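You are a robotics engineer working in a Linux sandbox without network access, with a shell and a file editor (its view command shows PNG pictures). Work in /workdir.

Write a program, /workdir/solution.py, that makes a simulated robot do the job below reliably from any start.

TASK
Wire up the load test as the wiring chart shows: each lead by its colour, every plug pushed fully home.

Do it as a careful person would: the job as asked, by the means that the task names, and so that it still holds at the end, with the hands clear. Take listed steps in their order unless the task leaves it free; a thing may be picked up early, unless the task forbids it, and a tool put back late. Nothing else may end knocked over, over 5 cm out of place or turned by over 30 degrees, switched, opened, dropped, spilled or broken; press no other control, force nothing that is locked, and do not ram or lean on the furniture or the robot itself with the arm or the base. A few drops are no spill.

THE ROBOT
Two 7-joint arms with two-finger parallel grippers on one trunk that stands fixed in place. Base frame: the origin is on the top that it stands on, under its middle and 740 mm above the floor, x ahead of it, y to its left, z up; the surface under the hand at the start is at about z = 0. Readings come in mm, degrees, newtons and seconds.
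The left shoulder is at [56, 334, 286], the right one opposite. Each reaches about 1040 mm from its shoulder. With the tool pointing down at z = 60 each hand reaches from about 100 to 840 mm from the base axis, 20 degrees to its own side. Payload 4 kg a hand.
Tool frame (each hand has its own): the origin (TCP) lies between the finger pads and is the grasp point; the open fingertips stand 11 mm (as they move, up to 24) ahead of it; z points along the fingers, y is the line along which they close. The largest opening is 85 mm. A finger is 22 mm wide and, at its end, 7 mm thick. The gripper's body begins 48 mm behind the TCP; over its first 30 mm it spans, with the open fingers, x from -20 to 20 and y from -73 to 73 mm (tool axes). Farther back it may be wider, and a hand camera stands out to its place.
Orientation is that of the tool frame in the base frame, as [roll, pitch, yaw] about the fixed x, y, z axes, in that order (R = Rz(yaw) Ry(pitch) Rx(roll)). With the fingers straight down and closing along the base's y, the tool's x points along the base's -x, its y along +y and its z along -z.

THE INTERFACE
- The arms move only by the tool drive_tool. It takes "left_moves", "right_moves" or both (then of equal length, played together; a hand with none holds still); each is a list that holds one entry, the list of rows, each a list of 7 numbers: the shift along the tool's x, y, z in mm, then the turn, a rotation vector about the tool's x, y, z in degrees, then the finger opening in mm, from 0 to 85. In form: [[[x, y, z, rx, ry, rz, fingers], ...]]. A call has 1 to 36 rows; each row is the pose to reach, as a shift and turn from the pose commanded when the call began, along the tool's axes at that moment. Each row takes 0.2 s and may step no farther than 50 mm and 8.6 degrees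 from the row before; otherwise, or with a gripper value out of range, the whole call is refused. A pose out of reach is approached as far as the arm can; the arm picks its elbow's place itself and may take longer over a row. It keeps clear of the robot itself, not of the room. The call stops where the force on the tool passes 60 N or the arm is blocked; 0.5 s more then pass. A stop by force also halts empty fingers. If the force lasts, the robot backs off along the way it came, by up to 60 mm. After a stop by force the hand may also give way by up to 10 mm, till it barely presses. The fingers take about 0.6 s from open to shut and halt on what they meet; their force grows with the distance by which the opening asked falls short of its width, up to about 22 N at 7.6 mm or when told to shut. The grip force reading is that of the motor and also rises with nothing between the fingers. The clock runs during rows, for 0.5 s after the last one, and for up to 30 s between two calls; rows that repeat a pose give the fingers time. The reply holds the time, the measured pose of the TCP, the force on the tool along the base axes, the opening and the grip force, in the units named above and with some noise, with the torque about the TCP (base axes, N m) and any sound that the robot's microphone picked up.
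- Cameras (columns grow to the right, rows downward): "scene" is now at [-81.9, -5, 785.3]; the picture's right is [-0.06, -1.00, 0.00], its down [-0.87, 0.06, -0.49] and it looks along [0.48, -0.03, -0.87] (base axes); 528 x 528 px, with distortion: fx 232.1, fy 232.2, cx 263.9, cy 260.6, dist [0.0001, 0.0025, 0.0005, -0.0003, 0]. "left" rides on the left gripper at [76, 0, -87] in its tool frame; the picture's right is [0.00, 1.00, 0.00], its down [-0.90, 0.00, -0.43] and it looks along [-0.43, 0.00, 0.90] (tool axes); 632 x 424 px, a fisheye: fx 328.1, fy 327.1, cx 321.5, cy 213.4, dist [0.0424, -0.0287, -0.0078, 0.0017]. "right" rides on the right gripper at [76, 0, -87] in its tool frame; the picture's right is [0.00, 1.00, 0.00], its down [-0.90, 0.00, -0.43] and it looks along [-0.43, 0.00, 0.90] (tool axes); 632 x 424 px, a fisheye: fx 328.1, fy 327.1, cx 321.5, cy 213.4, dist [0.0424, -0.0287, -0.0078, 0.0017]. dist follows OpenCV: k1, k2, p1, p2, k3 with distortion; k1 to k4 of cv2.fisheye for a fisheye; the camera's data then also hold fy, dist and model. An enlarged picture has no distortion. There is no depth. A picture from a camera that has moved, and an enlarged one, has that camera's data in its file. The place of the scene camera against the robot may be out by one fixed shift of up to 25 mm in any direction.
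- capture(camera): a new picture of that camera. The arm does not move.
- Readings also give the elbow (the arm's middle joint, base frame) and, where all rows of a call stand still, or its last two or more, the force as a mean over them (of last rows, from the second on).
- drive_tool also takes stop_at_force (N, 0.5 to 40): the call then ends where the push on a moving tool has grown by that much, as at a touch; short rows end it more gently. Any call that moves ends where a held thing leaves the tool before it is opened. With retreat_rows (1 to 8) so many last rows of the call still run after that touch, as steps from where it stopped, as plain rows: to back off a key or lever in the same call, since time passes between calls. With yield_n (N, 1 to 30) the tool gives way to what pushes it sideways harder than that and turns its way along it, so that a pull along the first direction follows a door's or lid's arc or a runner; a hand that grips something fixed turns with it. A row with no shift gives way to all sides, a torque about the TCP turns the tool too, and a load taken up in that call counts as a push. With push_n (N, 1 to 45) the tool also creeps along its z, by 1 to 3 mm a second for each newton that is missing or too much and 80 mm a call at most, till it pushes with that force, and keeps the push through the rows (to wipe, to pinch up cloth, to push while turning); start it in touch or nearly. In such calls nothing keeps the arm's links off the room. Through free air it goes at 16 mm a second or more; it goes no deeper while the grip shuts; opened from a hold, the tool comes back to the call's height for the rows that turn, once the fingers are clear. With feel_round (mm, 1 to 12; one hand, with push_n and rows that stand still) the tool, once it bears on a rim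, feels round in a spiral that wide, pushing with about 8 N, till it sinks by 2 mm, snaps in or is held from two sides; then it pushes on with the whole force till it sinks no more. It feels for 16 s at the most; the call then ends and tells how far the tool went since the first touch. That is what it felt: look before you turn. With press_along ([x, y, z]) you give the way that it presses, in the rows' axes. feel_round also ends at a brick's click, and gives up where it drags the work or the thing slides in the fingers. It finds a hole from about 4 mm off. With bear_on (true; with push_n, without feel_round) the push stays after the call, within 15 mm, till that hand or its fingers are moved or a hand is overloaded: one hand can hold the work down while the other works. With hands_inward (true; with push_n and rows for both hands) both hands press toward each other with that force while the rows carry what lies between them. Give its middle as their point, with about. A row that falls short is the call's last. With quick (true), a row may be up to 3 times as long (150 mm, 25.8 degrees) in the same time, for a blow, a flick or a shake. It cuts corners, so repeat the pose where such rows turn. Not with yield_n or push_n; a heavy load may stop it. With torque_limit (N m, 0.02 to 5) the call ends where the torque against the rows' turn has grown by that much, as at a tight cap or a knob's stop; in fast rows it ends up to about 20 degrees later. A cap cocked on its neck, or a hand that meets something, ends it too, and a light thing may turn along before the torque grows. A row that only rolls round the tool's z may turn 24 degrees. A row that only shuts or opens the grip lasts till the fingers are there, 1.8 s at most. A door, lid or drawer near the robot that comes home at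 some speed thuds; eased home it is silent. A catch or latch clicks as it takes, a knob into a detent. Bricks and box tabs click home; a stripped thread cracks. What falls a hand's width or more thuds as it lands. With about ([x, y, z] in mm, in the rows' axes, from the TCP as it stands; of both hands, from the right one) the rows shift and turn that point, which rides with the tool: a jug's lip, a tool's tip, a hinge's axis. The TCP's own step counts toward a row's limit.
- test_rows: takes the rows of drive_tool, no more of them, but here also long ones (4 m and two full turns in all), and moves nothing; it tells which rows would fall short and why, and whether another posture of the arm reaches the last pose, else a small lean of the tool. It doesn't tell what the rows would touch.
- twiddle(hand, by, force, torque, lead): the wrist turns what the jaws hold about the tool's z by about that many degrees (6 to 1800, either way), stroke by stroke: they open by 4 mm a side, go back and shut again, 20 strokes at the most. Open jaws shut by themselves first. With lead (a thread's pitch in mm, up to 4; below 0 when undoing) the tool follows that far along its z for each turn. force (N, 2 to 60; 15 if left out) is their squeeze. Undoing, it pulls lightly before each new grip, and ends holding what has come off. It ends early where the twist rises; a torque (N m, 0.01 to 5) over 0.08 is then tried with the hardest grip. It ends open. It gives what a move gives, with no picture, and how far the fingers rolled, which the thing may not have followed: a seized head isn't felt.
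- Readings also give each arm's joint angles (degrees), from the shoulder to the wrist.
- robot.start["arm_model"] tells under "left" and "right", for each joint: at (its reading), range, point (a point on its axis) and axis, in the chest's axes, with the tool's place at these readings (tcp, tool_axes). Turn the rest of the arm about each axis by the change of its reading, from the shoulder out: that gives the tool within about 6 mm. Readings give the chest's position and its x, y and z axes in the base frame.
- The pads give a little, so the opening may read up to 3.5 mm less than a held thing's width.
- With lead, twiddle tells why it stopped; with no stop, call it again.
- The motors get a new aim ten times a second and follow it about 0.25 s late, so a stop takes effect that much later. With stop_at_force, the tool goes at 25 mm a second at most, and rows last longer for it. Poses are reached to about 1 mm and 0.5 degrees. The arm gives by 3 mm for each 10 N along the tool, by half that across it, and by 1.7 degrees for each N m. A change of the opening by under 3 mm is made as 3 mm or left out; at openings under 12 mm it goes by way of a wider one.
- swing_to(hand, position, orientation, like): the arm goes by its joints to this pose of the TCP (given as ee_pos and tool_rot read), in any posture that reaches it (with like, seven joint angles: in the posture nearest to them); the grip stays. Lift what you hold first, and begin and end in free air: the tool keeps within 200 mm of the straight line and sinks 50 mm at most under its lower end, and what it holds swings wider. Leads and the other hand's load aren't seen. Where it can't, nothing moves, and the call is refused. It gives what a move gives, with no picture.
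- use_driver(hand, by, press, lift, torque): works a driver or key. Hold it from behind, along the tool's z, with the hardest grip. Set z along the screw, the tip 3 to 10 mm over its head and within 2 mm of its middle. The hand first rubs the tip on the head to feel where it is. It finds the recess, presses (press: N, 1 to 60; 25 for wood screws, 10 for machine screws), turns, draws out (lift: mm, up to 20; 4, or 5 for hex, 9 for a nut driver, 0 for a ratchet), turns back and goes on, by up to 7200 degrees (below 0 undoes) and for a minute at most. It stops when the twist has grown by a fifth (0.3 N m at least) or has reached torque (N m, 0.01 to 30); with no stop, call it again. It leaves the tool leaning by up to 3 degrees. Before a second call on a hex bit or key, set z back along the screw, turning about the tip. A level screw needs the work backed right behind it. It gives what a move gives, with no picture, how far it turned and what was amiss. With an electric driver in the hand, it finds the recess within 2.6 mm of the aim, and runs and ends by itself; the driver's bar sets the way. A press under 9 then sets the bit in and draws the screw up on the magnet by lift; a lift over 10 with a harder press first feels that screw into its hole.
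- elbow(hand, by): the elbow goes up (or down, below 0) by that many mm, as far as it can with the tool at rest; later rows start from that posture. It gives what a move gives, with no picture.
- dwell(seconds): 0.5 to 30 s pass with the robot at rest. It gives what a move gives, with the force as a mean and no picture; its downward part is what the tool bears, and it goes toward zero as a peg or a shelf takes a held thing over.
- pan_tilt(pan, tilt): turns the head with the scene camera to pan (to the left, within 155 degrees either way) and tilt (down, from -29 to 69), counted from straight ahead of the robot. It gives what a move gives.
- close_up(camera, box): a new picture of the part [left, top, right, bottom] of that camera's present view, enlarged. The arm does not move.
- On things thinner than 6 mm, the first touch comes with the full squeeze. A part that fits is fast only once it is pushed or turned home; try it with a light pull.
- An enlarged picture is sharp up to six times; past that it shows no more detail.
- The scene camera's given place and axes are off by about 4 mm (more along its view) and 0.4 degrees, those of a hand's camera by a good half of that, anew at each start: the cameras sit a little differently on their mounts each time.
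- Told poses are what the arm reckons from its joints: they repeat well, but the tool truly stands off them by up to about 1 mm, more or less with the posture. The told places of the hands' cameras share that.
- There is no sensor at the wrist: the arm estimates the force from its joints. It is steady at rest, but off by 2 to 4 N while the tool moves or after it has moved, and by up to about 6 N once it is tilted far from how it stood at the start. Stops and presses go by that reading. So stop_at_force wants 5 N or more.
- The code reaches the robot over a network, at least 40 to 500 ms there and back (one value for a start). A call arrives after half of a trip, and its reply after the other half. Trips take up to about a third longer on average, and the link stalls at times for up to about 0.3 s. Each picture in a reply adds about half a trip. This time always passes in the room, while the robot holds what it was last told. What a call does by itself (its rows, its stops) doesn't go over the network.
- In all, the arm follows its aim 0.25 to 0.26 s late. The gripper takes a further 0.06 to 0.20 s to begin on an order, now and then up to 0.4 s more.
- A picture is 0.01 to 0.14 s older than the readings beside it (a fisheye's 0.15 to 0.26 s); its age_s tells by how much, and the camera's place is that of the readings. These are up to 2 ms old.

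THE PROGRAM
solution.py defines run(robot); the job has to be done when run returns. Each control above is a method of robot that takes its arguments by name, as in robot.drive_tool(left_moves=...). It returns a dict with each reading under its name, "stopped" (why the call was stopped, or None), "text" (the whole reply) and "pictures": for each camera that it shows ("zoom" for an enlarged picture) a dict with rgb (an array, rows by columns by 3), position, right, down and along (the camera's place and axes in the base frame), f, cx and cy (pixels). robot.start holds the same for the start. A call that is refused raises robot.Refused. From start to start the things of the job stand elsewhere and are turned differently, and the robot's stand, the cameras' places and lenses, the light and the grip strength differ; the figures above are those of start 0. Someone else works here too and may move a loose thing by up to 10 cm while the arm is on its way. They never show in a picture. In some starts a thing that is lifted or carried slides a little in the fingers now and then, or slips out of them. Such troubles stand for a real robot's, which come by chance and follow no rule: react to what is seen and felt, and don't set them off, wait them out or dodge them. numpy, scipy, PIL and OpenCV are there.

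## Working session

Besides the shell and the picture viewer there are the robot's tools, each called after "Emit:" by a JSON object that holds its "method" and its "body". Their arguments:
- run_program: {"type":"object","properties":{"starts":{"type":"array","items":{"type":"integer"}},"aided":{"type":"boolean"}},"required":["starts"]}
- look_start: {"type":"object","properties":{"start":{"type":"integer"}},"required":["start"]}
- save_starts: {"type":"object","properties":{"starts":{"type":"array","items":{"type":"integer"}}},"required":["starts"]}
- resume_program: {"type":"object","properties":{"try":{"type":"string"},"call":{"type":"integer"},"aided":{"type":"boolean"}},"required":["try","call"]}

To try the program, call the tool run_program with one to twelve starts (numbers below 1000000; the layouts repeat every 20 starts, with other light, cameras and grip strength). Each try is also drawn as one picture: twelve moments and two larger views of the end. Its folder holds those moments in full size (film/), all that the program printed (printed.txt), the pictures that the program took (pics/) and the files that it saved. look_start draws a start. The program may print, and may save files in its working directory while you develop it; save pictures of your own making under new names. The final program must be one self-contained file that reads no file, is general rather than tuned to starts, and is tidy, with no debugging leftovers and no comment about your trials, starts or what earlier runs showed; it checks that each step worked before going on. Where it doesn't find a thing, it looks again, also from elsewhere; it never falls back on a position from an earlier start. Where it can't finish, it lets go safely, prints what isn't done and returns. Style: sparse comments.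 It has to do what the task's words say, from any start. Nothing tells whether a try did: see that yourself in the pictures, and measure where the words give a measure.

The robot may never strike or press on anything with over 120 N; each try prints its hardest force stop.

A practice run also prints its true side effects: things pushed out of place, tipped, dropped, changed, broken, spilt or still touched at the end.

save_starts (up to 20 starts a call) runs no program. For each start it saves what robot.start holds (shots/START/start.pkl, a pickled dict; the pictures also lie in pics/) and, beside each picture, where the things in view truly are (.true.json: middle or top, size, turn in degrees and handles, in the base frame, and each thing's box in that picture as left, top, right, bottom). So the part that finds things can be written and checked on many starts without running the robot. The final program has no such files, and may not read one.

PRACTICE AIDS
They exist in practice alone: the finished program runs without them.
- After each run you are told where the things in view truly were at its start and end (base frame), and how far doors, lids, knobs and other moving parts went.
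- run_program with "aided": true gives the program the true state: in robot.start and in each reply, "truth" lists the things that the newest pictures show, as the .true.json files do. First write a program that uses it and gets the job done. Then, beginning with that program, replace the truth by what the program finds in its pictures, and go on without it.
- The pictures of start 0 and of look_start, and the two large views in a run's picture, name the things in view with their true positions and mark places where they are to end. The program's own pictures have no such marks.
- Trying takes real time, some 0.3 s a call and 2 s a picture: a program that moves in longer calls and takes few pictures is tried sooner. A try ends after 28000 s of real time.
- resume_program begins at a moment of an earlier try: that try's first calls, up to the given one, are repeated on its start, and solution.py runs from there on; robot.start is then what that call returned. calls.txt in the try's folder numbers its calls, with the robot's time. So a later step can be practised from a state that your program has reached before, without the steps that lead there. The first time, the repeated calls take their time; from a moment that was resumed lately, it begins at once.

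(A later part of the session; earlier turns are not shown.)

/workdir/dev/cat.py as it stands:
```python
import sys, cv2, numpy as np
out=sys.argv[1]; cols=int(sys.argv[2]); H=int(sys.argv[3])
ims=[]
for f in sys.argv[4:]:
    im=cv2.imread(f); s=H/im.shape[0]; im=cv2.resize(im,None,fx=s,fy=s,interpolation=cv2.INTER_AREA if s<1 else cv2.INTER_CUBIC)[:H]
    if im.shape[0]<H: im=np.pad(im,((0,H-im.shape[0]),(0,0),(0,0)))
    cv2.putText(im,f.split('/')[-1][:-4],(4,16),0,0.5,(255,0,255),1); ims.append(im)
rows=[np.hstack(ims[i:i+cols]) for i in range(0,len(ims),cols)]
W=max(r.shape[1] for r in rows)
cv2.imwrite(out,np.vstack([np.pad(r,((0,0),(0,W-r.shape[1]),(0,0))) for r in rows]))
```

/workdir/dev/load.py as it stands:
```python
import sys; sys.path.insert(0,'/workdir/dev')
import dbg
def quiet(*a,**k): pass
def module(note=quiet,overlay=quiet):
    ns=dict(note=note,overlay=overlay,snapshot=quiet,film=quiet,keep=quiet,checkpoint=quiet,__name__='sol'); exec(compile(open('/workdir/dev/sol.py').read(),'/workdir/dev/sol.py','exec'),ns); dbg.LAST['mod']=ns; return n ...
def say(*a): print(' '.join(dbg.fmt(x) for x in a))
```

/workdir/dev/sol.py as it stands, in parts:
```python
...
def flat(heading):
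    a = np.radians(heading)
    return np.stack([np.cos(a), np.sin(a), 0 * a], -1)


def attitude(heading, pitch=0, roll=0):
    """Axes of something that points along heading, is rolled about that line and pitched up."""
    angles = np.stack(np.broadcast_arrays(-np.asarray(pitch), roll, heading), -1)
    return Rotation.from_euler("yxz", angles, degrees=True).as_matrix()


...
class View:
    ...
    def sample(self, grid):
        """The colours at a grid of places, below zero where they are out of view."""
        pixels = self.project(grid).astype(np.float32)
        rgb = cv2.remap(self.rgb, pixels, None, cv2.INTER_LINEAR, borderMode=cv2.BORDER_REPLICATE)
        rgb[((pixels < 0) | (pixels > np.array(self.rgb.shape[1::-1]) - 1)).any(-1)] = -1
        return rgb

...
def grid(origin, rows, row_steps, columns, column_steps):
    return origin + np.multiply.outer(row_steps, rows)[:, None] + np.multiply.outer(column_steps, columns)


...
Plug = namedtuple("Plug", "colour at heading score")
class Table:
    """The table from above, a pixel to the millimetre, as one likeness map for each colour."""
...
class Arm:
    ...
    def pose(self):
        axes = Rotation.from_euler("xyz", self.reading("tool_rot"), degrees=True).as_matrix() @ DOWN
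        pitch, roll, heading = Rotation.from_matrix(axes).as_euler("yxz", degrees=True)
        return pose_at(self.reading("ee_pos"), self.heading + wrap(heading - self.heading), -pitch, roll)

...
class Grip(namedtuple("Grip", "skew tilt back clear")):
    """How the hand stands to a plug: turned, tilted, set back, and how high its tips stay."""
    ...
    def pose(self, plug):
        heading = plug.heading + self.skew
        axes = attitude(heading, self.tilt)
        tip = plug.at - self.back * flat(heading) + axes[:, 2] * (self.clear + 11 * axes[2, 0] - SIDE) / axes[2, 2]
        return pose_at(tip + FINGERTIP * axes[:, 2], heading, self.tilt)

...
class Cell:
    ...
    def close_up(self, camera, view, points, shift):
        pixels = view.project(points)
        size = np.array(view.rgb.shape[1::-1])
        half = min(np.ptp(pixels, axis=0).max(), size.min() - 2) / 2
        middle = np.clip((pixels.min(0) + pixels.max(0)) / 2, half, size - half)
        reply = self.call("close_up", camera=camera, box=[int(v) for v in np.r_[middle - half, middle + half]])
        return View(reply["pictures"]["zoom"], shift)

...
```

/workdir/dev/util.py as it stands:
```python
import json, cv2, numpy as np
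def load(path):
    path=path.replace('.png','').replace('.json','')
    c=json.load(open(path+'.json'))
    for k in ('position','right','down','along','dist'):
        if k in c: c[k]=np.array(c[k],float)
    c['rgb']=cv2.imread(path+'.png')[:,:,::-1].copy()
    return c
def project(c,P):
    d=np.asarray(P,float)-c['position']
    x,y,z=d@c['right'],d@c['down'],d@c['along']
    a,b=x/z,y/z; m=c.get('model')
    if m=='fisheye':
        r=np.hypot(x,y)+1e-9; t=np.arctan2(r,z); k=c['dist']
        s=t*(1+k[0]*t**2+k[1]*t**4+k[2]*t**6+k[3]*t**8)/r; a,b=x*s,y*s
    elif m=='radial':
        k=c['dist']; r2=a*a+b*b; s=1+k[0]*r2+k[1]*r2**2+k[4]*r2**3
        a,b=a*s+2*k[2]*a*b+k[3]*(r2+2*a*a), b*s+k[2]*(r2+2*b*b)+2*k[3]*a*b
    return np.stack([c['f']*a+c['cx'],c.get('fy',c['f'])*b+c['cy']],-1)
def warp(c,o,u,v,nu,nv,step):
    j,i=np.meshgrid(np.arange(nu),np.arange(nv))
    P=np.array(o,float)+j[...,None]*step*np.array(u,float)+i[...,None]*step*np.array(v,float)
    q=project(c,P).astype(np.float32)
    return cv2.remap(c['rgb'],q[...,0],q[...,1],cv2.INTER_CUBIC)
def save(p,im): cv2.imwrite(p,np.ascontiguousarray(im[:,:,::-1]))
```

```bash
cd /workdir; awk '$1>=206 && $1<=214' runs/019_start101/log.txt | cut -c1-330; ls runs/019_start101/o2[01]*; python dev/cat.py dev/v.png 3 560 runs/019_start101/t206.jpg runs/019_start101/o209.jpg runs/019_start101/t218.jpg
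```

```text
206 unit supply 0.98 0.00 (-1 -1)
206 unit board 1.00 0.00 (1 0)
206 unit load 0.97 1.0 (1 -2)
206 plugs ((yel [182.0 -197.0] 270.0 0.96) (yel [147.2 226.0] 96.0 0.96) (bla [261.9 311.5] 72.0 0.79) (bla [251.0 -114.0] 270.0 0.74))
206 steps ((connect 3.7) (connect 3.7) (connect 3.9) (connect 3.9))
206 PLAN right (yellow [182.0 -197.0 6.0] -90.0 0.96) (0 17 2.5 4.2) 4 0 [77.3 -155.3 0.00] slide 0 1.0
209 closely [1.7 1.3 0.00] 1.4 0.79
209    err [0.73 0.29 0.00] pitch 0 0
212 gripped [14.0 6.9 29.3 1.6 -0.65 4.3] 0.00
212 FAILED
runs/019_start101/o200.jpg
runs/019_start101/o209.jpg
```

View /workdir/dev/v.png

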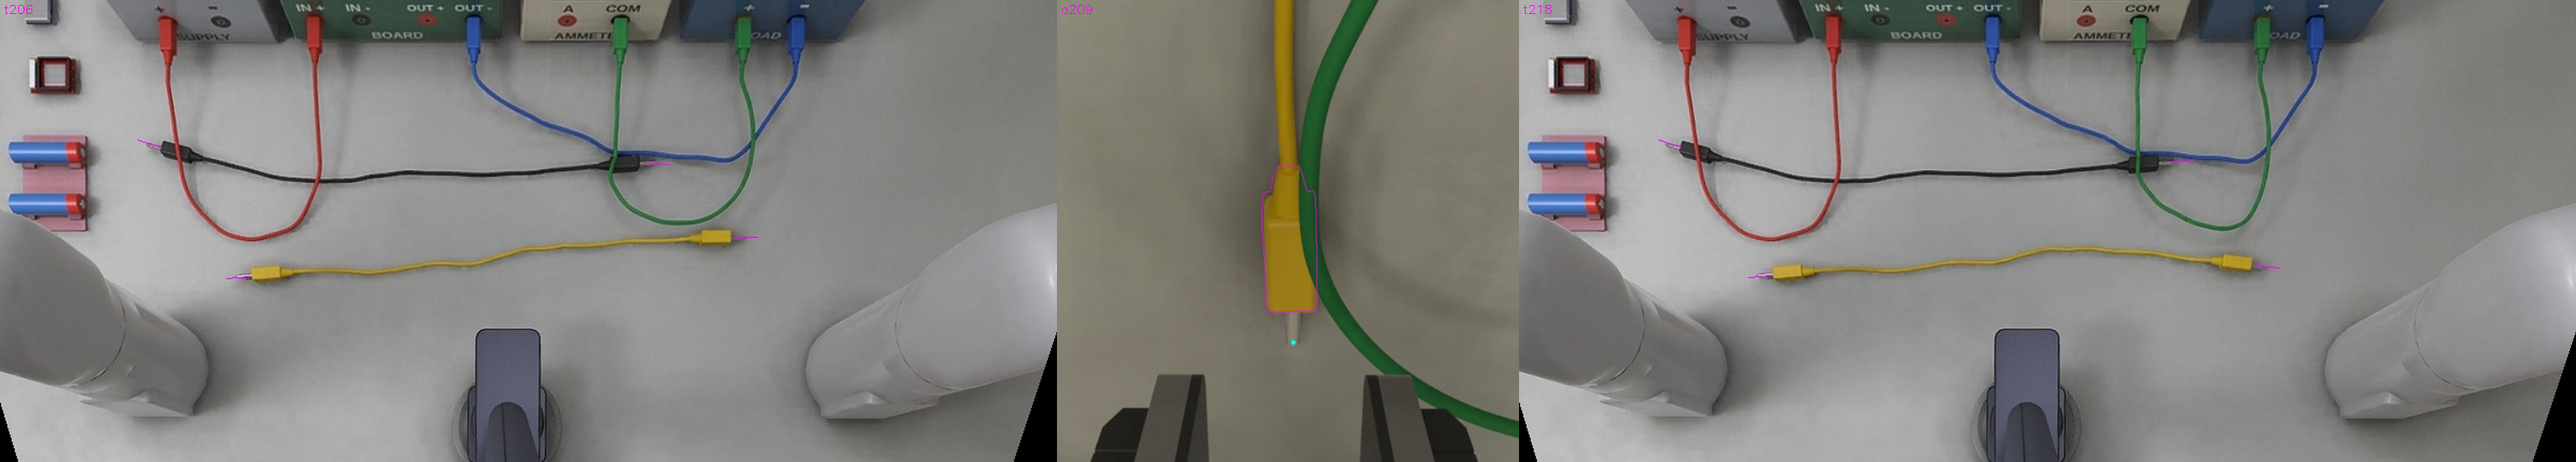

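```bash
cd /workdir; sed -n '209,213p' runs/019_start101/calls.txt | cut -c1-150; cat > solution.py <<'E'
import cv2
def run(robot):
    def shot(n):
        r=robot.close_up(camera='right',box=[215,130,425,340]); cv2.imwrite('x%s.png'%n,r['pictures']['zoom']['rgb'][:,:,::-1])
    shot(0)
    r=robot.drive_tool(right_moves=[[[0]*7]*2]); print(r['right_finger_gap'],r['right_ee_pos'],r['stopped'])
    shot(1)
E
```

```text
209 624.5 s close_up
210 626.6 s drive_tool
211 629.0 s drive_tool
212 630.4 s drive_tool
213 632.2 s drive_tool
```

Emit:
{"method": "resume_program", "body": {"try": "019_start101", "call": 211, "aided": true}}

```text
start 101: the program ran to its end; ended at 633 s after 3 calls; force stops 0; side effects: rig yellow lead b is still touched; rig green lead is still touched; picture: runs/020_start101/film.png
truly, at the start (base frame, mm): red test lead middle [336.0, 74.0, 2.0]; red plug middle [338.0, 289.0, 6.0], turned 75.0 degrees; red plug middle [333.0, -141.0, 6.0], turned 49.0 degrees; black test lead middle [245.0, 101.0, 2.0]; black plug middle [262.0, 315.0, 6.0], turned 119.0 degrees; black plug middle [232.0, -114.0, 6.0], turned 64.0 degrees; yellow test lead middle [165.0, 15.0, 2.0]; yellow plug middle [148.0, 229.0, 6.0], turned 144.0 degrees; yellow plug middle [183.0, -199.0, 6.0], turned 122.0 degrees; green test lead middle [302.0, 3.0, 3.0]; green plug middle [315.0, 217.0, 6.0], turned 77.0 degrees; green plug middle [298.0, -211.0, 6.0], turned 85.0 degrees; blue test lead middle [301.0, -82.0, 2.0]; blue plug middle [259.0, 128.0, 6.0], turned -94.0 degrees; blue plug middle [337.0, -294.0, 6.0], turned -41.0 degrees; bench supply middle [423.0, 285.0, 58.0], turned -90.0 degrees
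truly, at the end (base frame, mm): red test lead middle [246.0, 241.0, 15.0]; red plug middle [358.0, 175.0, 36.0], turned -3.0 degrees; red plug middle [356.0, 308.0, 36.0], turned 96.0 degrees; black test lead middle [246.0, 101.0, 2.0]; black plug middle [263.0, 314.0, 6.0], turned -2.0 degrees; black plug middle [252.0, -114.0, 6.0], turned 60.0 degrees; yellow test lead middle [167.0, 14.0, 2.0]; yellow plug middle [148.0, 228.0, 6.0], turned 125.0 degrees; yellow plug middle [184.0, -201.0, 7.0], turned 14.0 degrees; green test lead middle [247.0, -160.0, 27.0]; green plug middle [357.0, -102.0, 36.0], turned 86.0 degrees; green plug middle [358.0, -213.0, 36.0], turned -90.0 degrees; blue test lead middle [282.0, -126.0, 20.0]; blue plug middle [358.0, -260.0, 36.0], turned 79.0 degrees; blue plug middle [358.0, 31.0, 36.0], turned 100.0 degrees; dummy load middle [424.0, -236.0, 55.0], turned -90.0 degrees
12.2 [183.5, -185.6, 32.5] None
```

```bash
cd /workdir; python dev/cat.py dev/v.png 2 560 runs/020_start101/x0.png runs/020_start101/x1.png
```

```text
(no output)
```

View /workdir/dev/v.png

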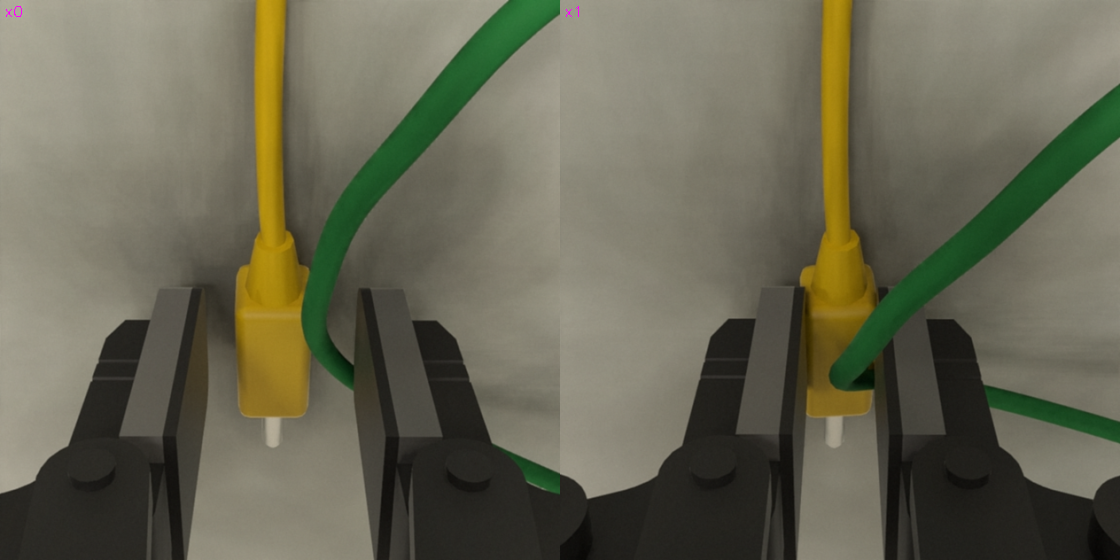

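```bash
cd /workdir; cat > dev/t17.py <<'E'
import sys; sys.path.insert(0,'/workdir/dev')
from load import *
import util,glob,re,numpy as np,cv2,pickle
ns=module(); globals().update({k:v for k,v in ns.items() if k[0]!='_'})
R=[]
for run in sorted(glob.glob('runs/01[79]*')):
    calls=[int(l.split()[0]) for l in open(run+'/calls.txt') if l[0].isdigit() and 'close_up' in l]
    pics=sorted(glob.glob(run+'/pics/*_zoom.png'),key=lambda f:int(f.split('/')[-1].split('_')[0]))
    assert len(calls)==len(pics),(run,len(calls),len(pics)); pic=dict(zip(calls,pics)); lens={}; cur=None
    for l in open(run+'/log.txt'):
        m=re.match(r'(\d+) (\S+) ?(.*)',l)
        if not m: continue
        n,k,r=int(m[1]),m[2],m[3]; nums=[float(x) for x in re.findall(r'-?\d+\.?\d*',r)]
        if k=='lens' and 'nan' not in r: lens[r.split()[0]]=np.array(nums[:3])+nums[3:]
        if k=='PLAN':
            mm=re.match(r'(\w+) \((\w+) \[(\S+) (\S+) \S+ (\S+) \S+ \(([^)]*)\)',r)
            cur=dict(run=run,arm=mm[1],plug=Plug(mm[2],np.array([float(mm[3]),float(mm[4]),6]),float(mm[5]),0),grip=Grip(*map(float,mm[6].split())),out=None)
        elif k in('SWEEP','HAUL','SEAT','AGAIN'): cur=None
        elif cur is None: pass
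        elif k=='closely' and nums[-1]>.55:
            cur['shift']=attitude(*cur['grip'].pose(cur['plug'])[3:])@lens[cur['arm']]
            cur['plug']=cur['plug']._replace(at=cur['plug'].at+nums[:3],heading=cur['plug'].heading+nums[3]); cur['pic']=pic[n]; cur['n']=n; R.append(cur)
        elif cur['out'] is None and 'pic' in cur:
            if k=='blocked': cur['out']='blocked'
            elif k=='gripped' and not 11<nums[-1]<12.7: cur['out']='g%.0f'%nums[-1]
            elif k=='lying': cur['out']='foreign' if nums[1]>.08 else 'edge' if nums[2]<.25 else 'ok'
pickle.dump([{**r,'plug':tuple(r['plug']),'grip':tuple(r['grip'])} for r in R],open('/tmp/picks.pkl','wb'))
from collections import Counter
print(len(R),Counter((r['grip'].clear,r['out']) for r in R))
E
python dev/t17.py
cat > dev/t18.py <<'E'
import sys; sys.path.insert(0,'/workdir/dev')
from load import *
import util,numpy as np,cv2,pickle
ns=module(); globals().update({k:v for k,v in ns.items() if k[0]!='_'})
R=pickle.load(open('/tmp/picks.pkl','rb')); out=[]
for r in R:
    plug=Plug(*r['plug']); grip=Grip(*r['grip']); v=View(util.load(r['pic']),r['shift'])
    t=Table([v],plug.at[:2]-55,plug.at[:2]+55)
    any_=np.max(list(t.maps.values()),0)>.5
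    local=(t.places-plug.at)@attitude(plug.heading); own=(abs(local[...,0]+3)<34)&(abs(local[...,1])<8)
    h=(t.places-plug.at)@attitude(plug.heading+grip.skew)+grip.back*X
    chan=(h[...,0]>-12)&(h[...,0]<16)&(abs(h[...,1])<grip.opening/2+1)&~own
    under=(h[...,0]>-12)&(h[...,0]<16)&(abs(h[...,1])<grip.opening/2+8)&~own&~chan
    r['c']=(any_&chan).sum(); r['u']=(any_&under).sum()
    if r['c']>5 or r['out']!='ok':
        im=np.uint8(np.clip(v.sample(grid(plug.at,flat(plug.heading+grip.skew),np.arange(-40,40,.5),flat(plug.heading+grip.skew-90),np.arange(-35,35,.5))),0,255))[::-1].copy()
        for s in(-1,1): cv2.rectangle(im,(int(70+s*grip.opening),int(80+2*grip.back-22)),(int(70+s*(grip.opening+14)),int(80+2*grip.back+22)),(255,255,255),1)
        cv2.putText(im,'%s %s'%(r['out'],'hi' if grip.clear>3 else 'lo'),(2,12),0,.45,(255,0,255),1); cv2.putText(im,'%s:%d c%d'%(r['run'].split('start')[1],r['n'],r['c']),(2,155),0,.4,(255,0,255),1); out.append((r['out'],im))
from collections import Counter
print(sorted(Counter((r['grip'][3],'chan' if r['c']>5 else 'under' if r['u']>5 else 'free',r['out']) for r in R).items()))
out=[o[1] for o in sorted(out,key=lambda o:o[0])]; out+=[out[0]*0]*(-len(out)%12)
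cv2.imwrite('dev/v.png',np.vstack([np.hstack(out[i:i+12]) for i in range(0,len(out),12)])[:,:,::-1])
E
python dev/t18.py
```

```text
Traceback (most recent call last):
  File "/workdir/dev/t17.py", line 22, in <module>
    cur['plug']=cur['plug']._replace(at=cur['plug'].at+nums[:3],heading=cur['plug'].heading+nums[3]); cur['pic']=pic[n]; cur['n']=n; R.append(cur)
                                                                                                                 ~~~^^^
KeyError: 86
Traceback (most recent call last):
  File "/workdir/dev/t18.py", line 5, in <module>
    R=pickle.load(open('/tmp/picks.pkl','rb')); out=[]
                  ~~~~^^^^^^^^^^^^^^^^^^^^^^^
FileNotFoundError: [Errno 2] No such file or directory: '/tmp/picks.pkl'
```

View /workdir/dev/v.png

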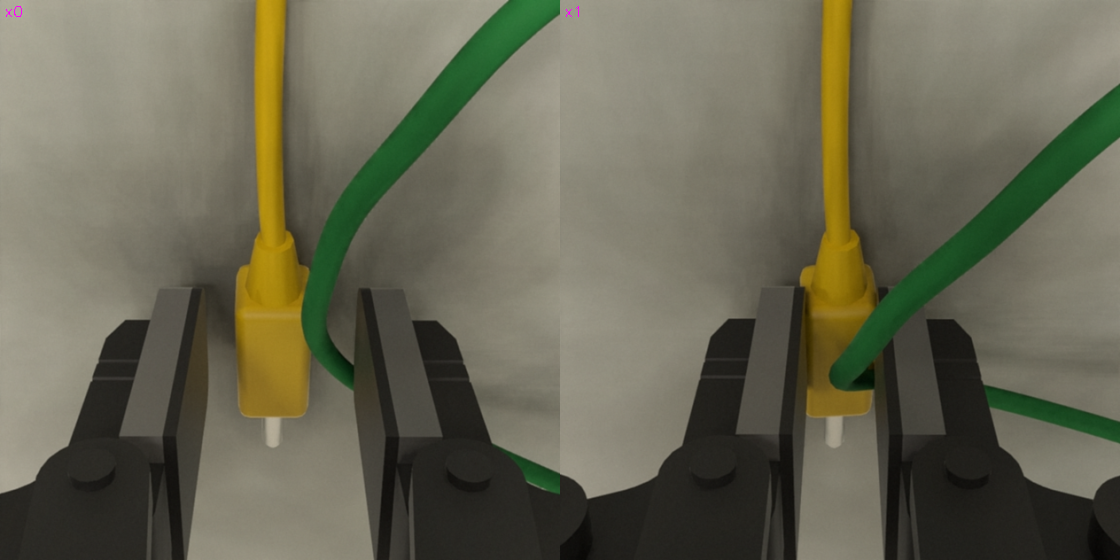

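```bash
cd /workdir; sed -i "s/lens={}; cur=None/lens={}; cur=None; off=0/; s/        if k=='lens' and/        off+=k=='swing'\n        if k=='lens' and/; s/cur\['pic'\]=pic\[n\]/cur['pic']=pic[n-off]/" dev/t17.py; python dev/t17.py && python dev/t18.py
```

```text
342 Counter({(0.5, 'ok'): 258, (4.2, 'ok'): 56, (0.5, 'blocked'): 7, (0.5, 'g16'): 5, (0.5, 'foreign'): 4, (4.2, 'blocked'): 3, (0.5, 'edge'): 3, (4.2, 'foreign'): 2, (0.5, 'g17'): 1, (4.2, 'g2'): 1, (4.2, 'g0'): 1, (4.2, 'g16'): 1})
[((0.5, 'chan', 'blocked'), 5), ((0.5, 'chan', 'edge'), 1), ((0.5, 'chan', 'foreign'), 3), ((0.5, 'chan', 'g16'), 2), ((0.5, 'chan', 'g17'), 1), ((0.5, 'chan', 'ok'), 109), ((0.5, 'free', 'edge'), 1), ((0.5, 'free', 'foreign'), 1), ((0.5, 'free', 'g16'), 3), ((0.5, 'free', 'ok'), 140), ((0.5, 'under', 'blocked'), 2), ((0.5, 'under', 'edge'), 1), ((0.5, 'under', 'ok'), 9), ((4.2, 'chan', 'blocked'), 3), ((4.2, 'chan', 'foreign'), 2), ((4.2, 'chan', 'g0'), 1), ((4.2, 'chan', 'g16'), 1), ((4.2, 'chan', 'g2'), 1), ((4.2, 'chan', 'ok'), 43), ((4.2, 'free', 'ok'), 2), ((4.2, 'under', 'ok'), 11)]
```

View /workdir/dev/v.png

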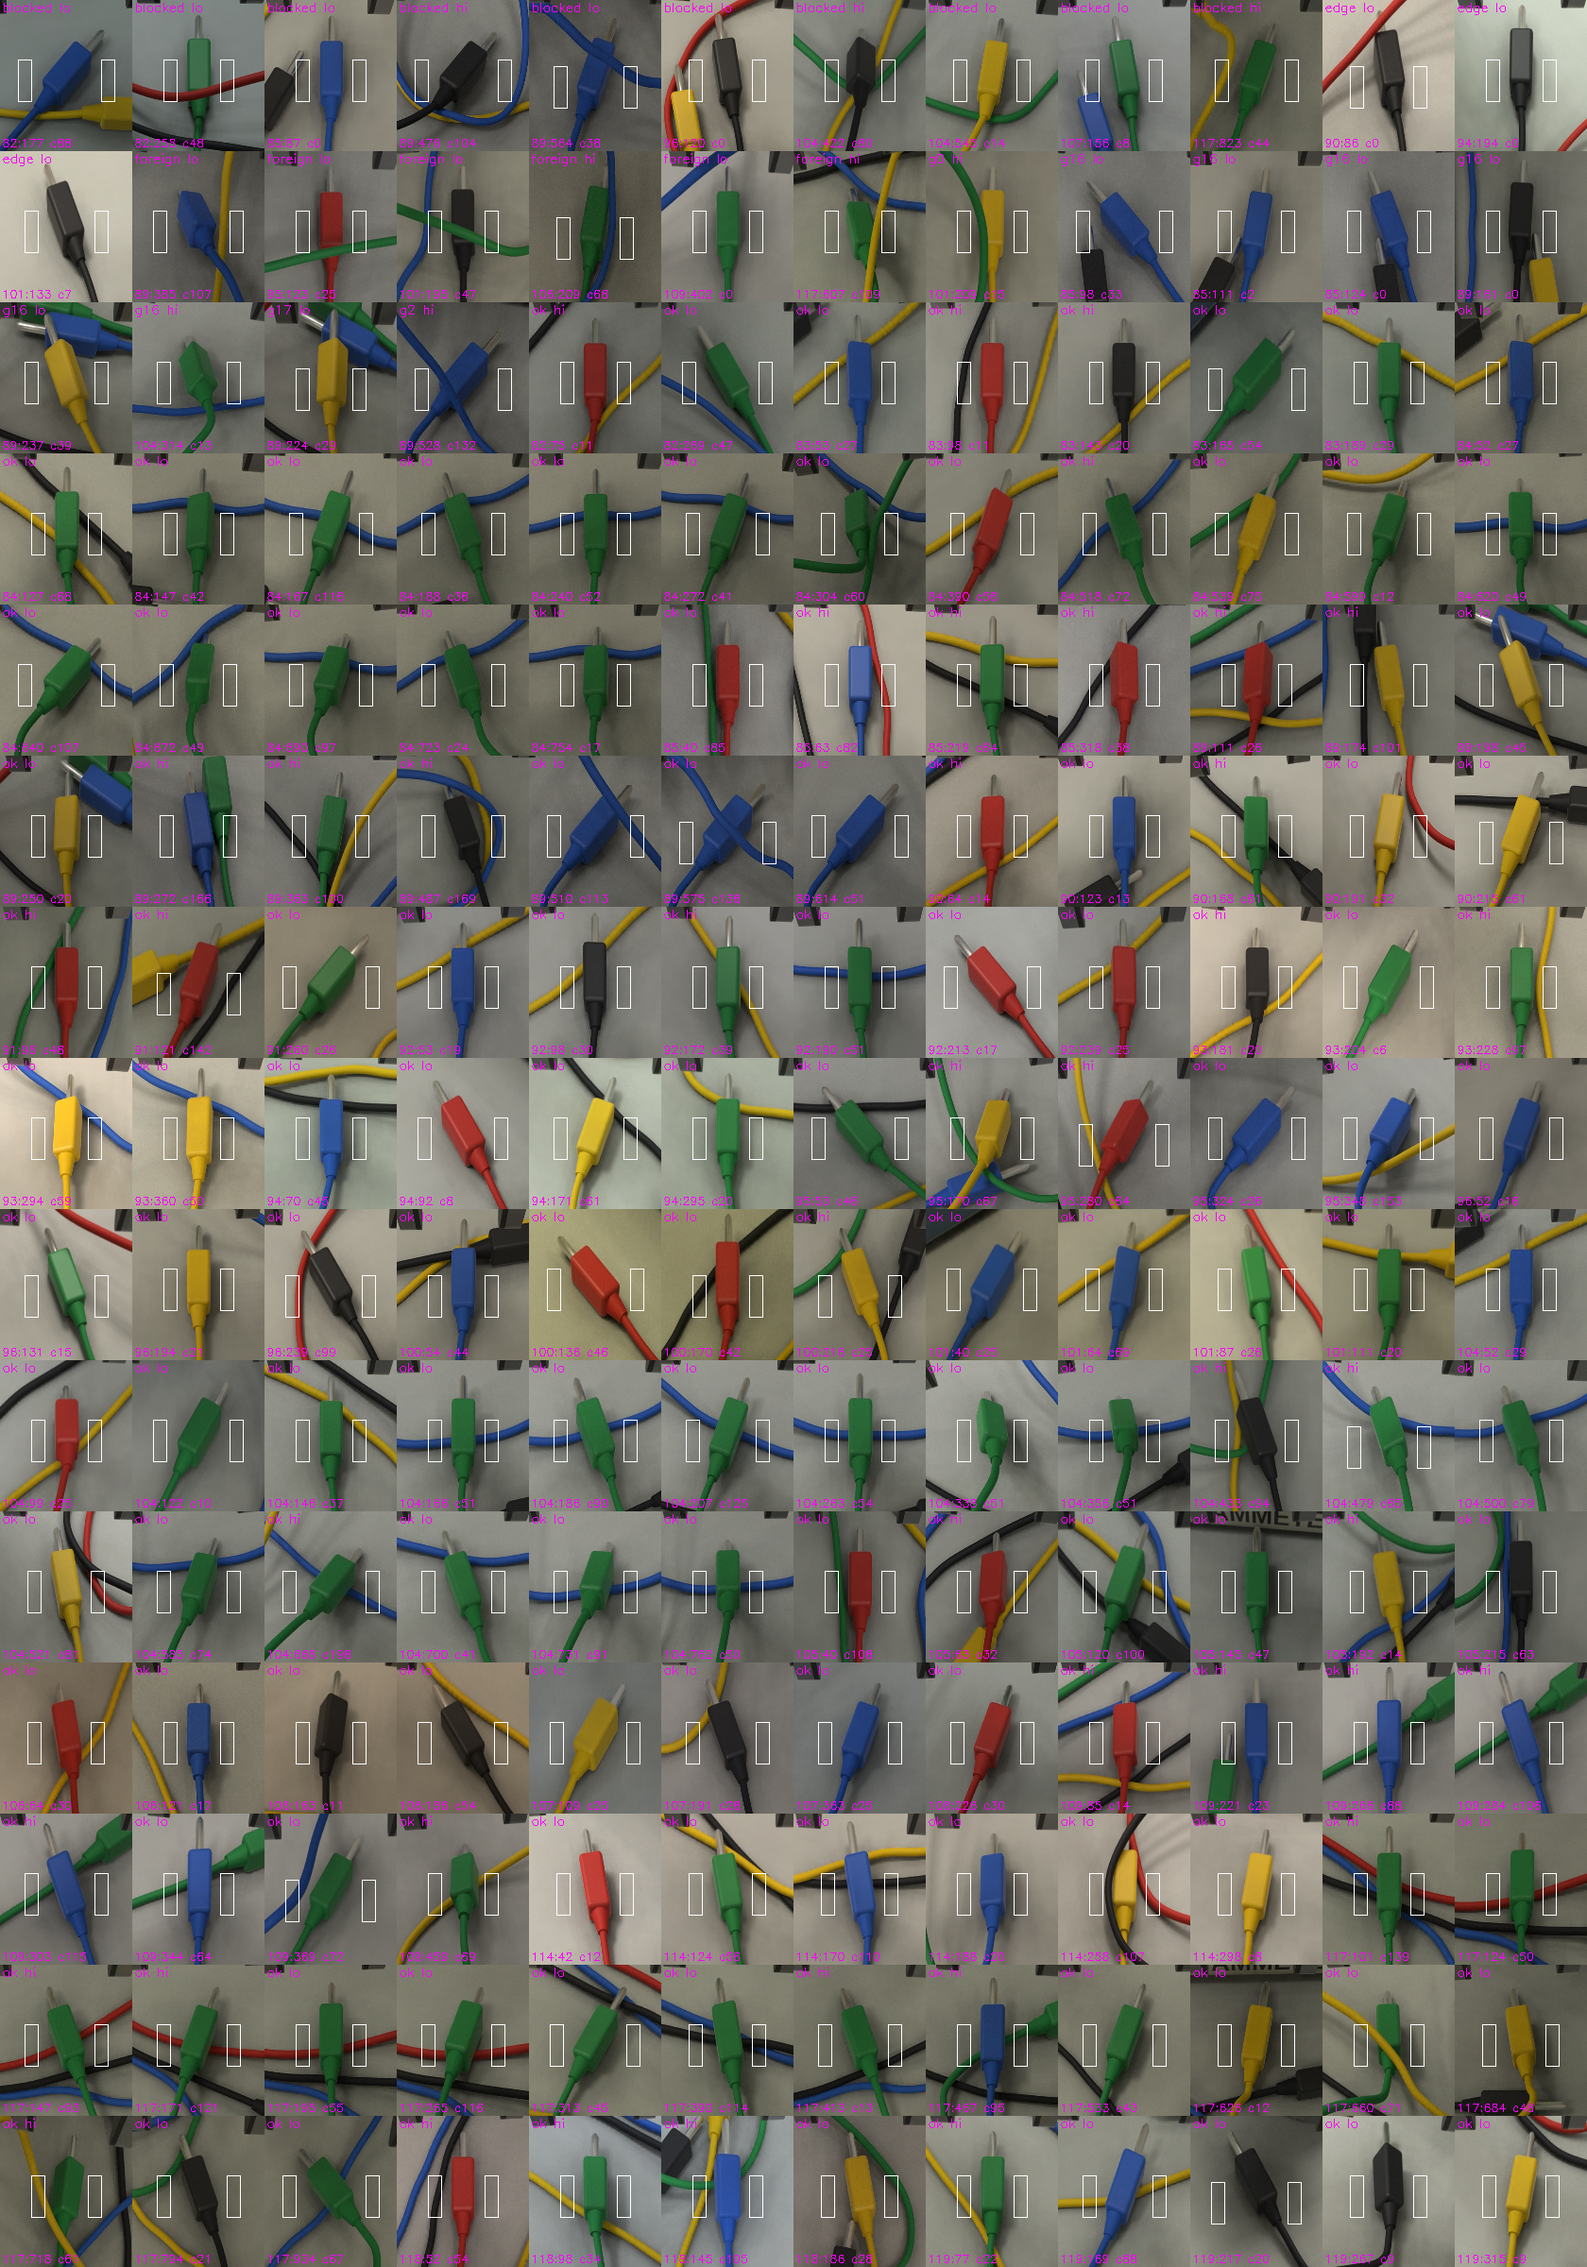

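```bash
cd /workdir; grep -h -E "hooked" runs/01[579]*/log.txt | wc -l; awk '$1>=141 && $1<=156' runs/017_start89/moves.txt | sed -E 's/q\[[^]]*\] el\[[^]]*\]//' | cut -c1-130; ls runs/017_start89/[ot]1[45]*; python dev/cat.py dev/v.png 4 400 runs/017_start89/t141.jpg runs/017_start89/o144.jpg runs/017_start89/o148.jpg runs/017_start89/t158.jpg
```

```text
17
142 335 swing r [173.2 237.3 189.3] F[2.3 0.60 0.30] g24.0   
143 337 drive r [172.2 236.7 95.3] F[-0.20 -0.80 -1.4] g34.0   
145 338 drive r [177.4 242.9 50.3] F[2.1 0.60 -0.20] g34.0   
146 340 drive r [178.5 246.9 27.2] F[1.0 0.90 1.2] g34.0  {'stop_at_force': 10} 
147 341 drive r [178.4 246.9 27.3] F[-0.30 1.0 1.8] g12.0   
148 343 drive r [178.4 246.6 27.1] F[0.00 0.30 -0.20] g12.0   
150 352 drive r [201.4 193.8 202.4] F[3.0 1.4 -6.3] g12.0  {'stop_at_force': 12} ["stopped in row 11 (right hand): the force on th
151 355 drive r [188.9 186.5 51.7] F[1.3 0.20 0.10] g12.0   
152 357 drive r [190.1 186.9 30.2] F[0.70 0.00 -2.0] g12.0  {'stop_at_force': 8} 
153 358 drive r [190.1 187.0 30.4] F[0.80 0.30 -1.5] g23.6   
154 360 drive r [183.8 180.3 199.7] F[-0.30 0.80 -0.20] g23.6   
155 363 swing r [420.0 -394.9 492.4] F[1.3 0.30 -1.8] g23.6   
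runs/017_start89/o144.jpg
runs/017_start89/o149.jpg
runs/017_start89/t141.jpg
runs/017_start89/t158.jpg[ WARN:0@0.051] global loadsave.cpp:275 findDecoder imread_('runs/017_start89/o148.jpg'): can't open/read file: check file path/integrity
Traceback (most recent call last):
  File "/workdir/dev/cat.py", line 5, in <module>
    im=cv2.imread(f); s=H/im.shape[0]; im=cv2.resize(im,None,fx=s,fy=s,interpolation=cv2.INTER_AREA if s<1 else cv2.INTER_CUBIC)[:H]
                          ^^^^^^^^
AttributeError: 'NoneType' object has no attribute 'shape'
```

View /workdir/dev/v.png

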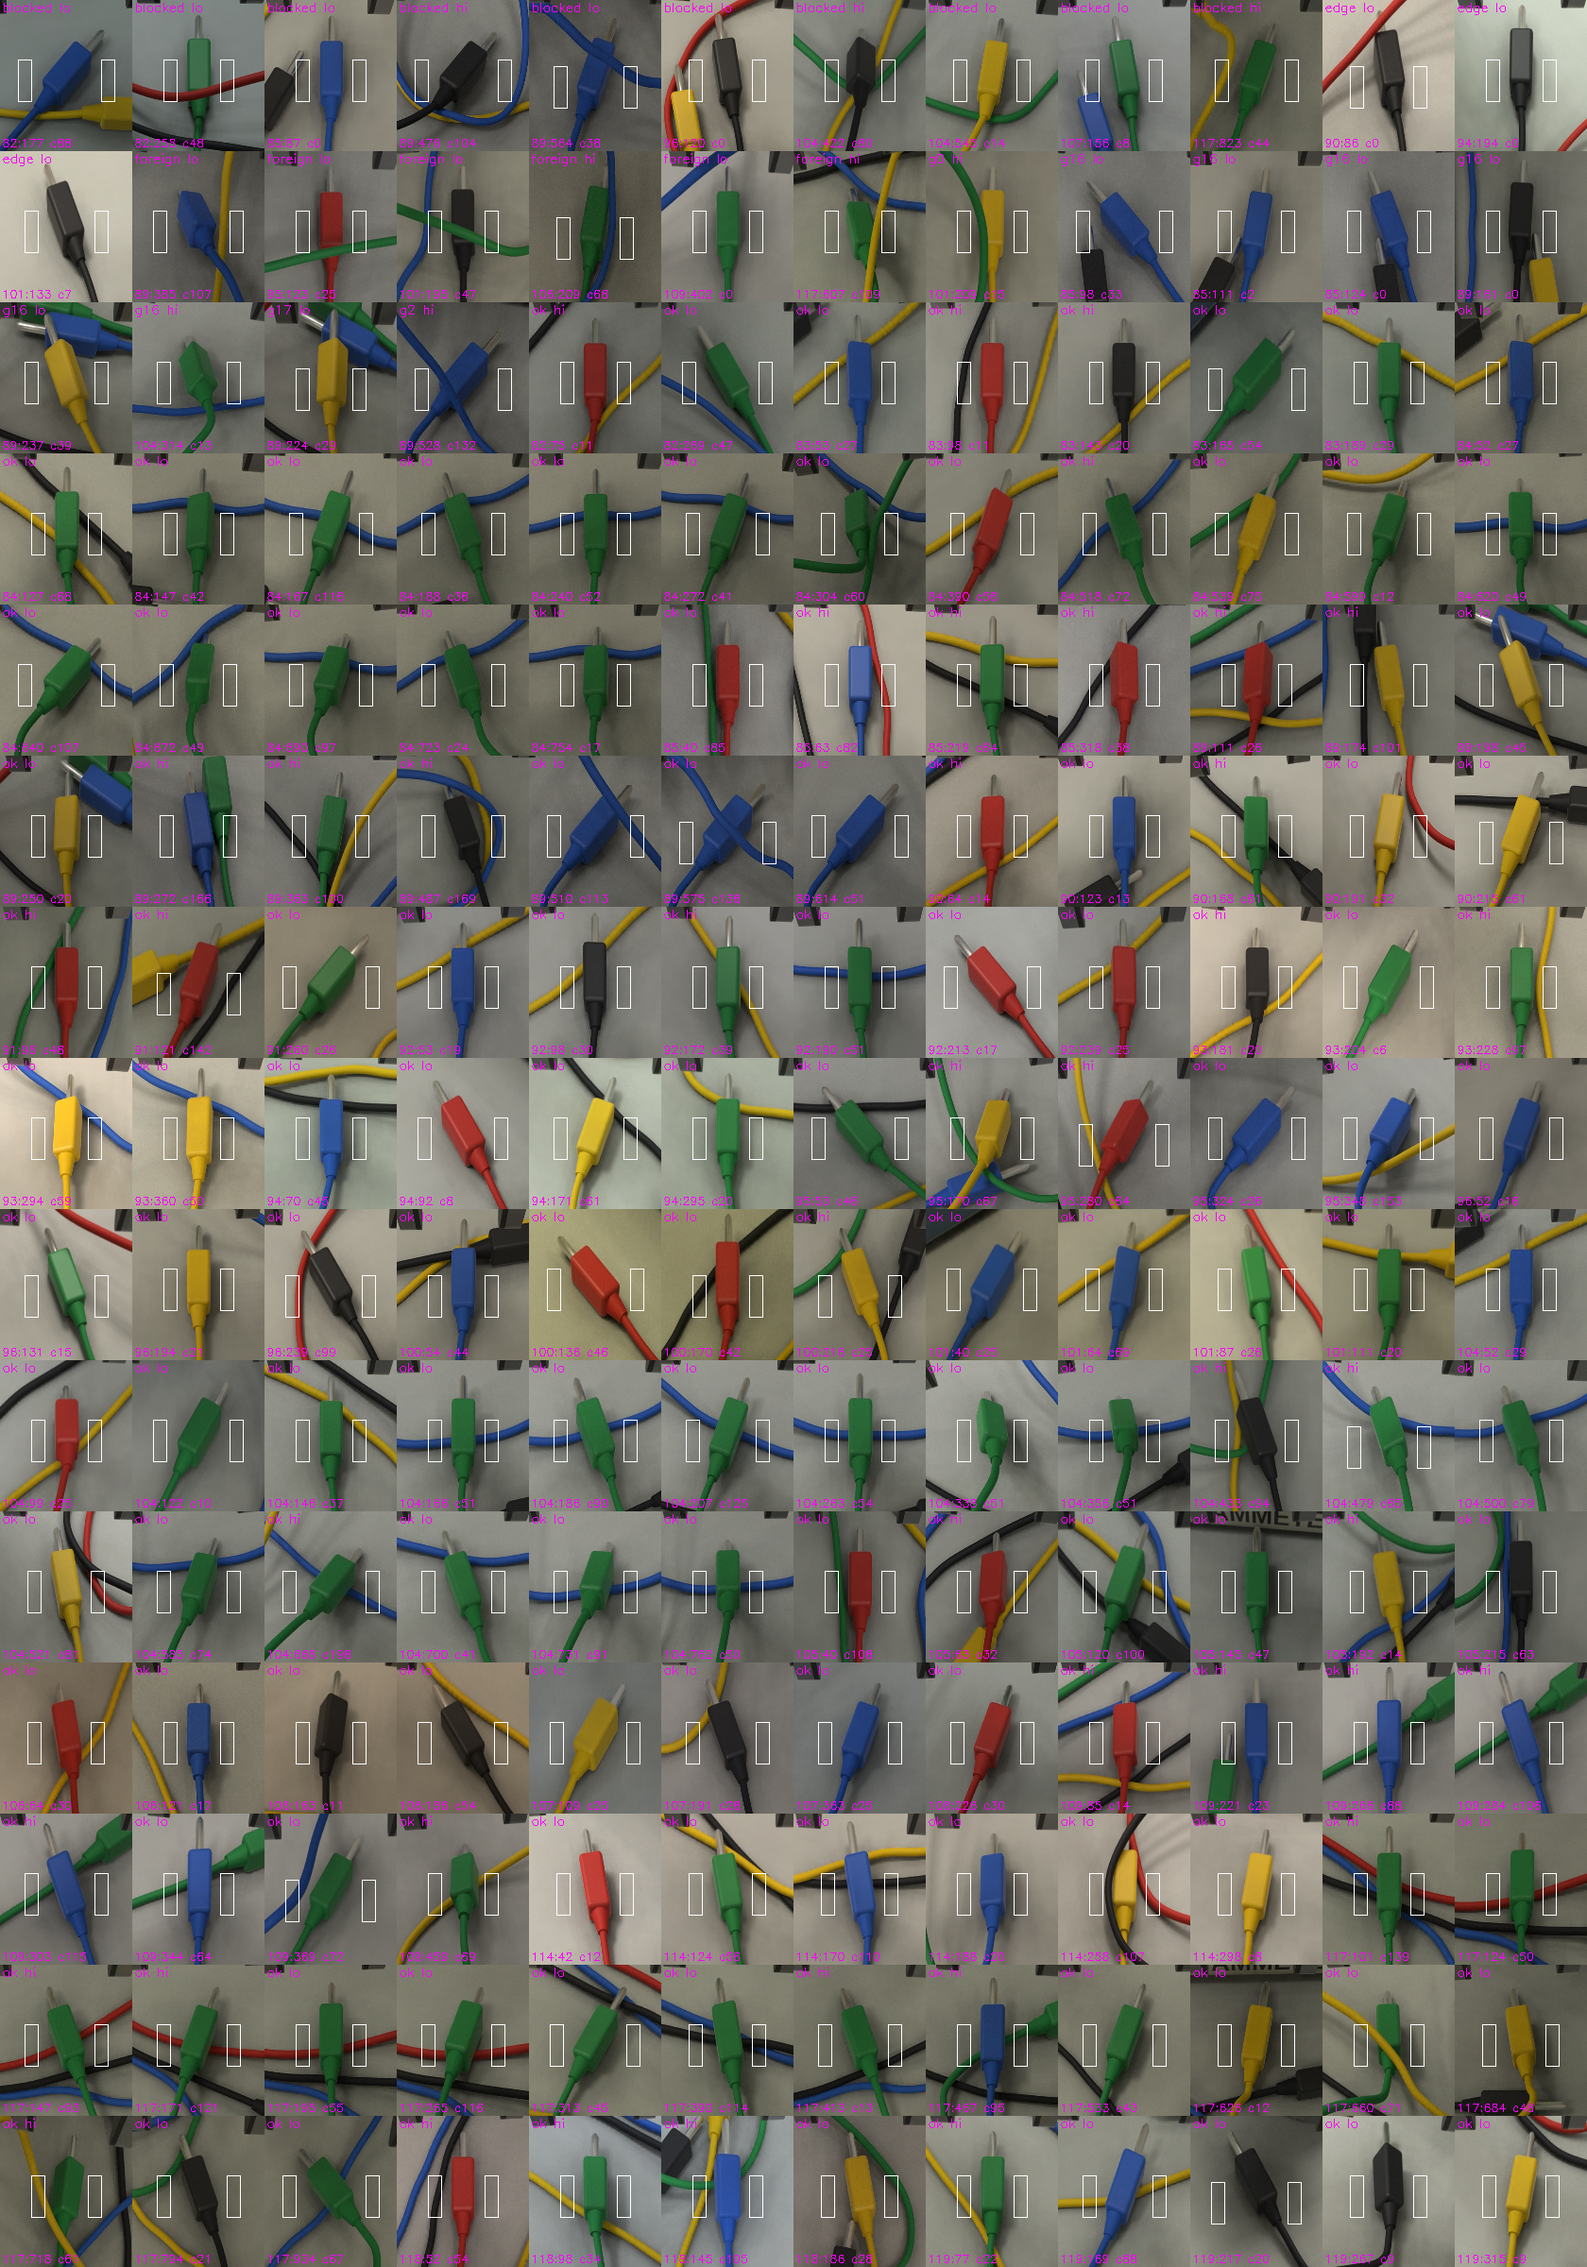

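```bash
cd /workdir; python dev/cat.py dev/w.png 2 380 runs/017_start89/t141.jpg runs/017_start89/o144.jpg runs/017_start89/t158.jpg runs/017_start89/o149.jpg; python dev/brief.py runs/019_start10[06789] runs/019_start11[489] runs/019_start105 | sed -E 's/ (sup|boa|amm|loa)\([^)]*\)//g' | grep -E "==|FAILED|HAUL|SEAT|AGAIN|34|38|inspect" | grep -v -E "^[0-9]+ [lr] .*24\+$" | cut -c1-120
```

```text
== 019_start100
122 SEAT ammeter [361 361] 0
== 019_start106
140 l bla(223,155,96) [0 17 2.5 0.5]>1H not FAILED
149 HAUL right black [230 104 24 270 0 0] [158 80 38 180 0 0] g2.9
206 l gre(267,-251,-66) [10 24 6 4.2]>8H slide90 ly7/0.31/0.35 FAILED
== 019_start107
026 SWEEP right green [319 52 26 0 30 0] 234
062 HAUL right red [125 88 24 -90 0 0] [226 160 38 0 0 0] g2.9
153 l gre(235,96,90) [-10 11 2.5 0.5]>8H blocked11 FAILED
217 SWEEP left green [319 -209 26 0 30 0] 234
299 l blu(142,-162,-36) [0 11 2.5 0.5]>9 ring [0.00 8.8 1.0] 0.34 FAILED
319 l blu(245,-236,0) [0 11 2.5 0.5]>9 ring [0.00 8.8 0.75] 0.33 FAILED
339 l blu(244,-236,0) [-20 11 2.5 0.5]>9 ring [0.00 9.0 0.75] 0.32 FAILED
== 019_start108
072 r bla(138,-99,-84) [0 11 2.5 0.5]>1H t5 24:3 28+
212 HAUL right red [115 93 24 -30 0 0] [156 130 38 0 0 0] g2.9
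== 019_start109
036 SEAT load [298 300] 2
207 HAUL left blue [185 55 24 90 0 0] [86 -130 38 0 0 0] g2.9
245 l blu(85,-174,-36) [-20 11 2.5 0.5]>9 ly5 hooked112 FAILED
263 l blu(194,-229,-18) [0 11 2.5 4.2]>9 ly4 h(-2,-1,-19)/1.1 FAILED
281 l blu(190,-231,-6) [-20 11 2.5 4.2]>9 ly5 h(-2,-1,-17)/1.1 FAILED
300 l blu(190,-230,-6) [-20 11 2.5 4.2]>9 c5.3 ly6 h(-2,-1,-17)/1.1 FAILED search
329 HAUL left blue [147 -108 24 50 0 0] [106 -170 38 0 0 0] g2.4 hooked82
341 l blu(190,-229,-18) [0 17 2.5 0.5]>9 c6.1 ly5 h(-2,-1,-13)/1.1 t11 18:11 f3 24:2 28+
366 l gre(205,-270,-78) [30 11 6 0.5]>8H c3.6 ly4 ly3 hooked130 FAILED
388 SEAT load [309 299] -12
399 l gre(194,-232,-42) [0 11 2.5 0.5]>8H ly2/0.29/0.91 FAILED search
422 HAUL left green [159 -197 24 -50 0 0] [156 -50 38 0 0 0] g2.9
== 019_start114
028 SWEEP right green [343 34 26 0 30 0] 258
167 l blu(164,-145,6) [-10 11 2.5 0.5]>9 ly3 h(-2,-0,-12)/1.0 FAILED
255 l yel(185,87,84) [0 24 2.5 0.5]>6H slide90 hooked164 FAILED
== 019_start118
142 l blu(170,-132,-48) [0 11 2.5 4.2]>9 h(-2,-1,-16)/1.1 FAILED
229 HAUL right black [201 -73 24 -80 0 0] [169 140 38 0 0 0] g2.6
== 019_start119
039 SWEEP left black [344 -205 26 0 30 0] 259
214 l bla(62,-72,180) [-30 11 6 0.5]>3 ly12 ly12 ly11 FAILED
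240 HAUL right black [231 80 24 -130 0 0] [229 0 38 0 0 0] g2.9 hooked49
252 HAUL right black [135 -50 24 -160 0 0] [229 0 38 0 0 0] g2.9
== 019_start105
108 l gre(174,-73,30) [20 24 2.5 0.5]>7 not FAILED
117 l gre(172,-73,30) [20 17 2.5 0.5]>7 c3.8 ly5 h(-2,-1,-11)/0.99 t6 24:6 28:2 FAILED
```

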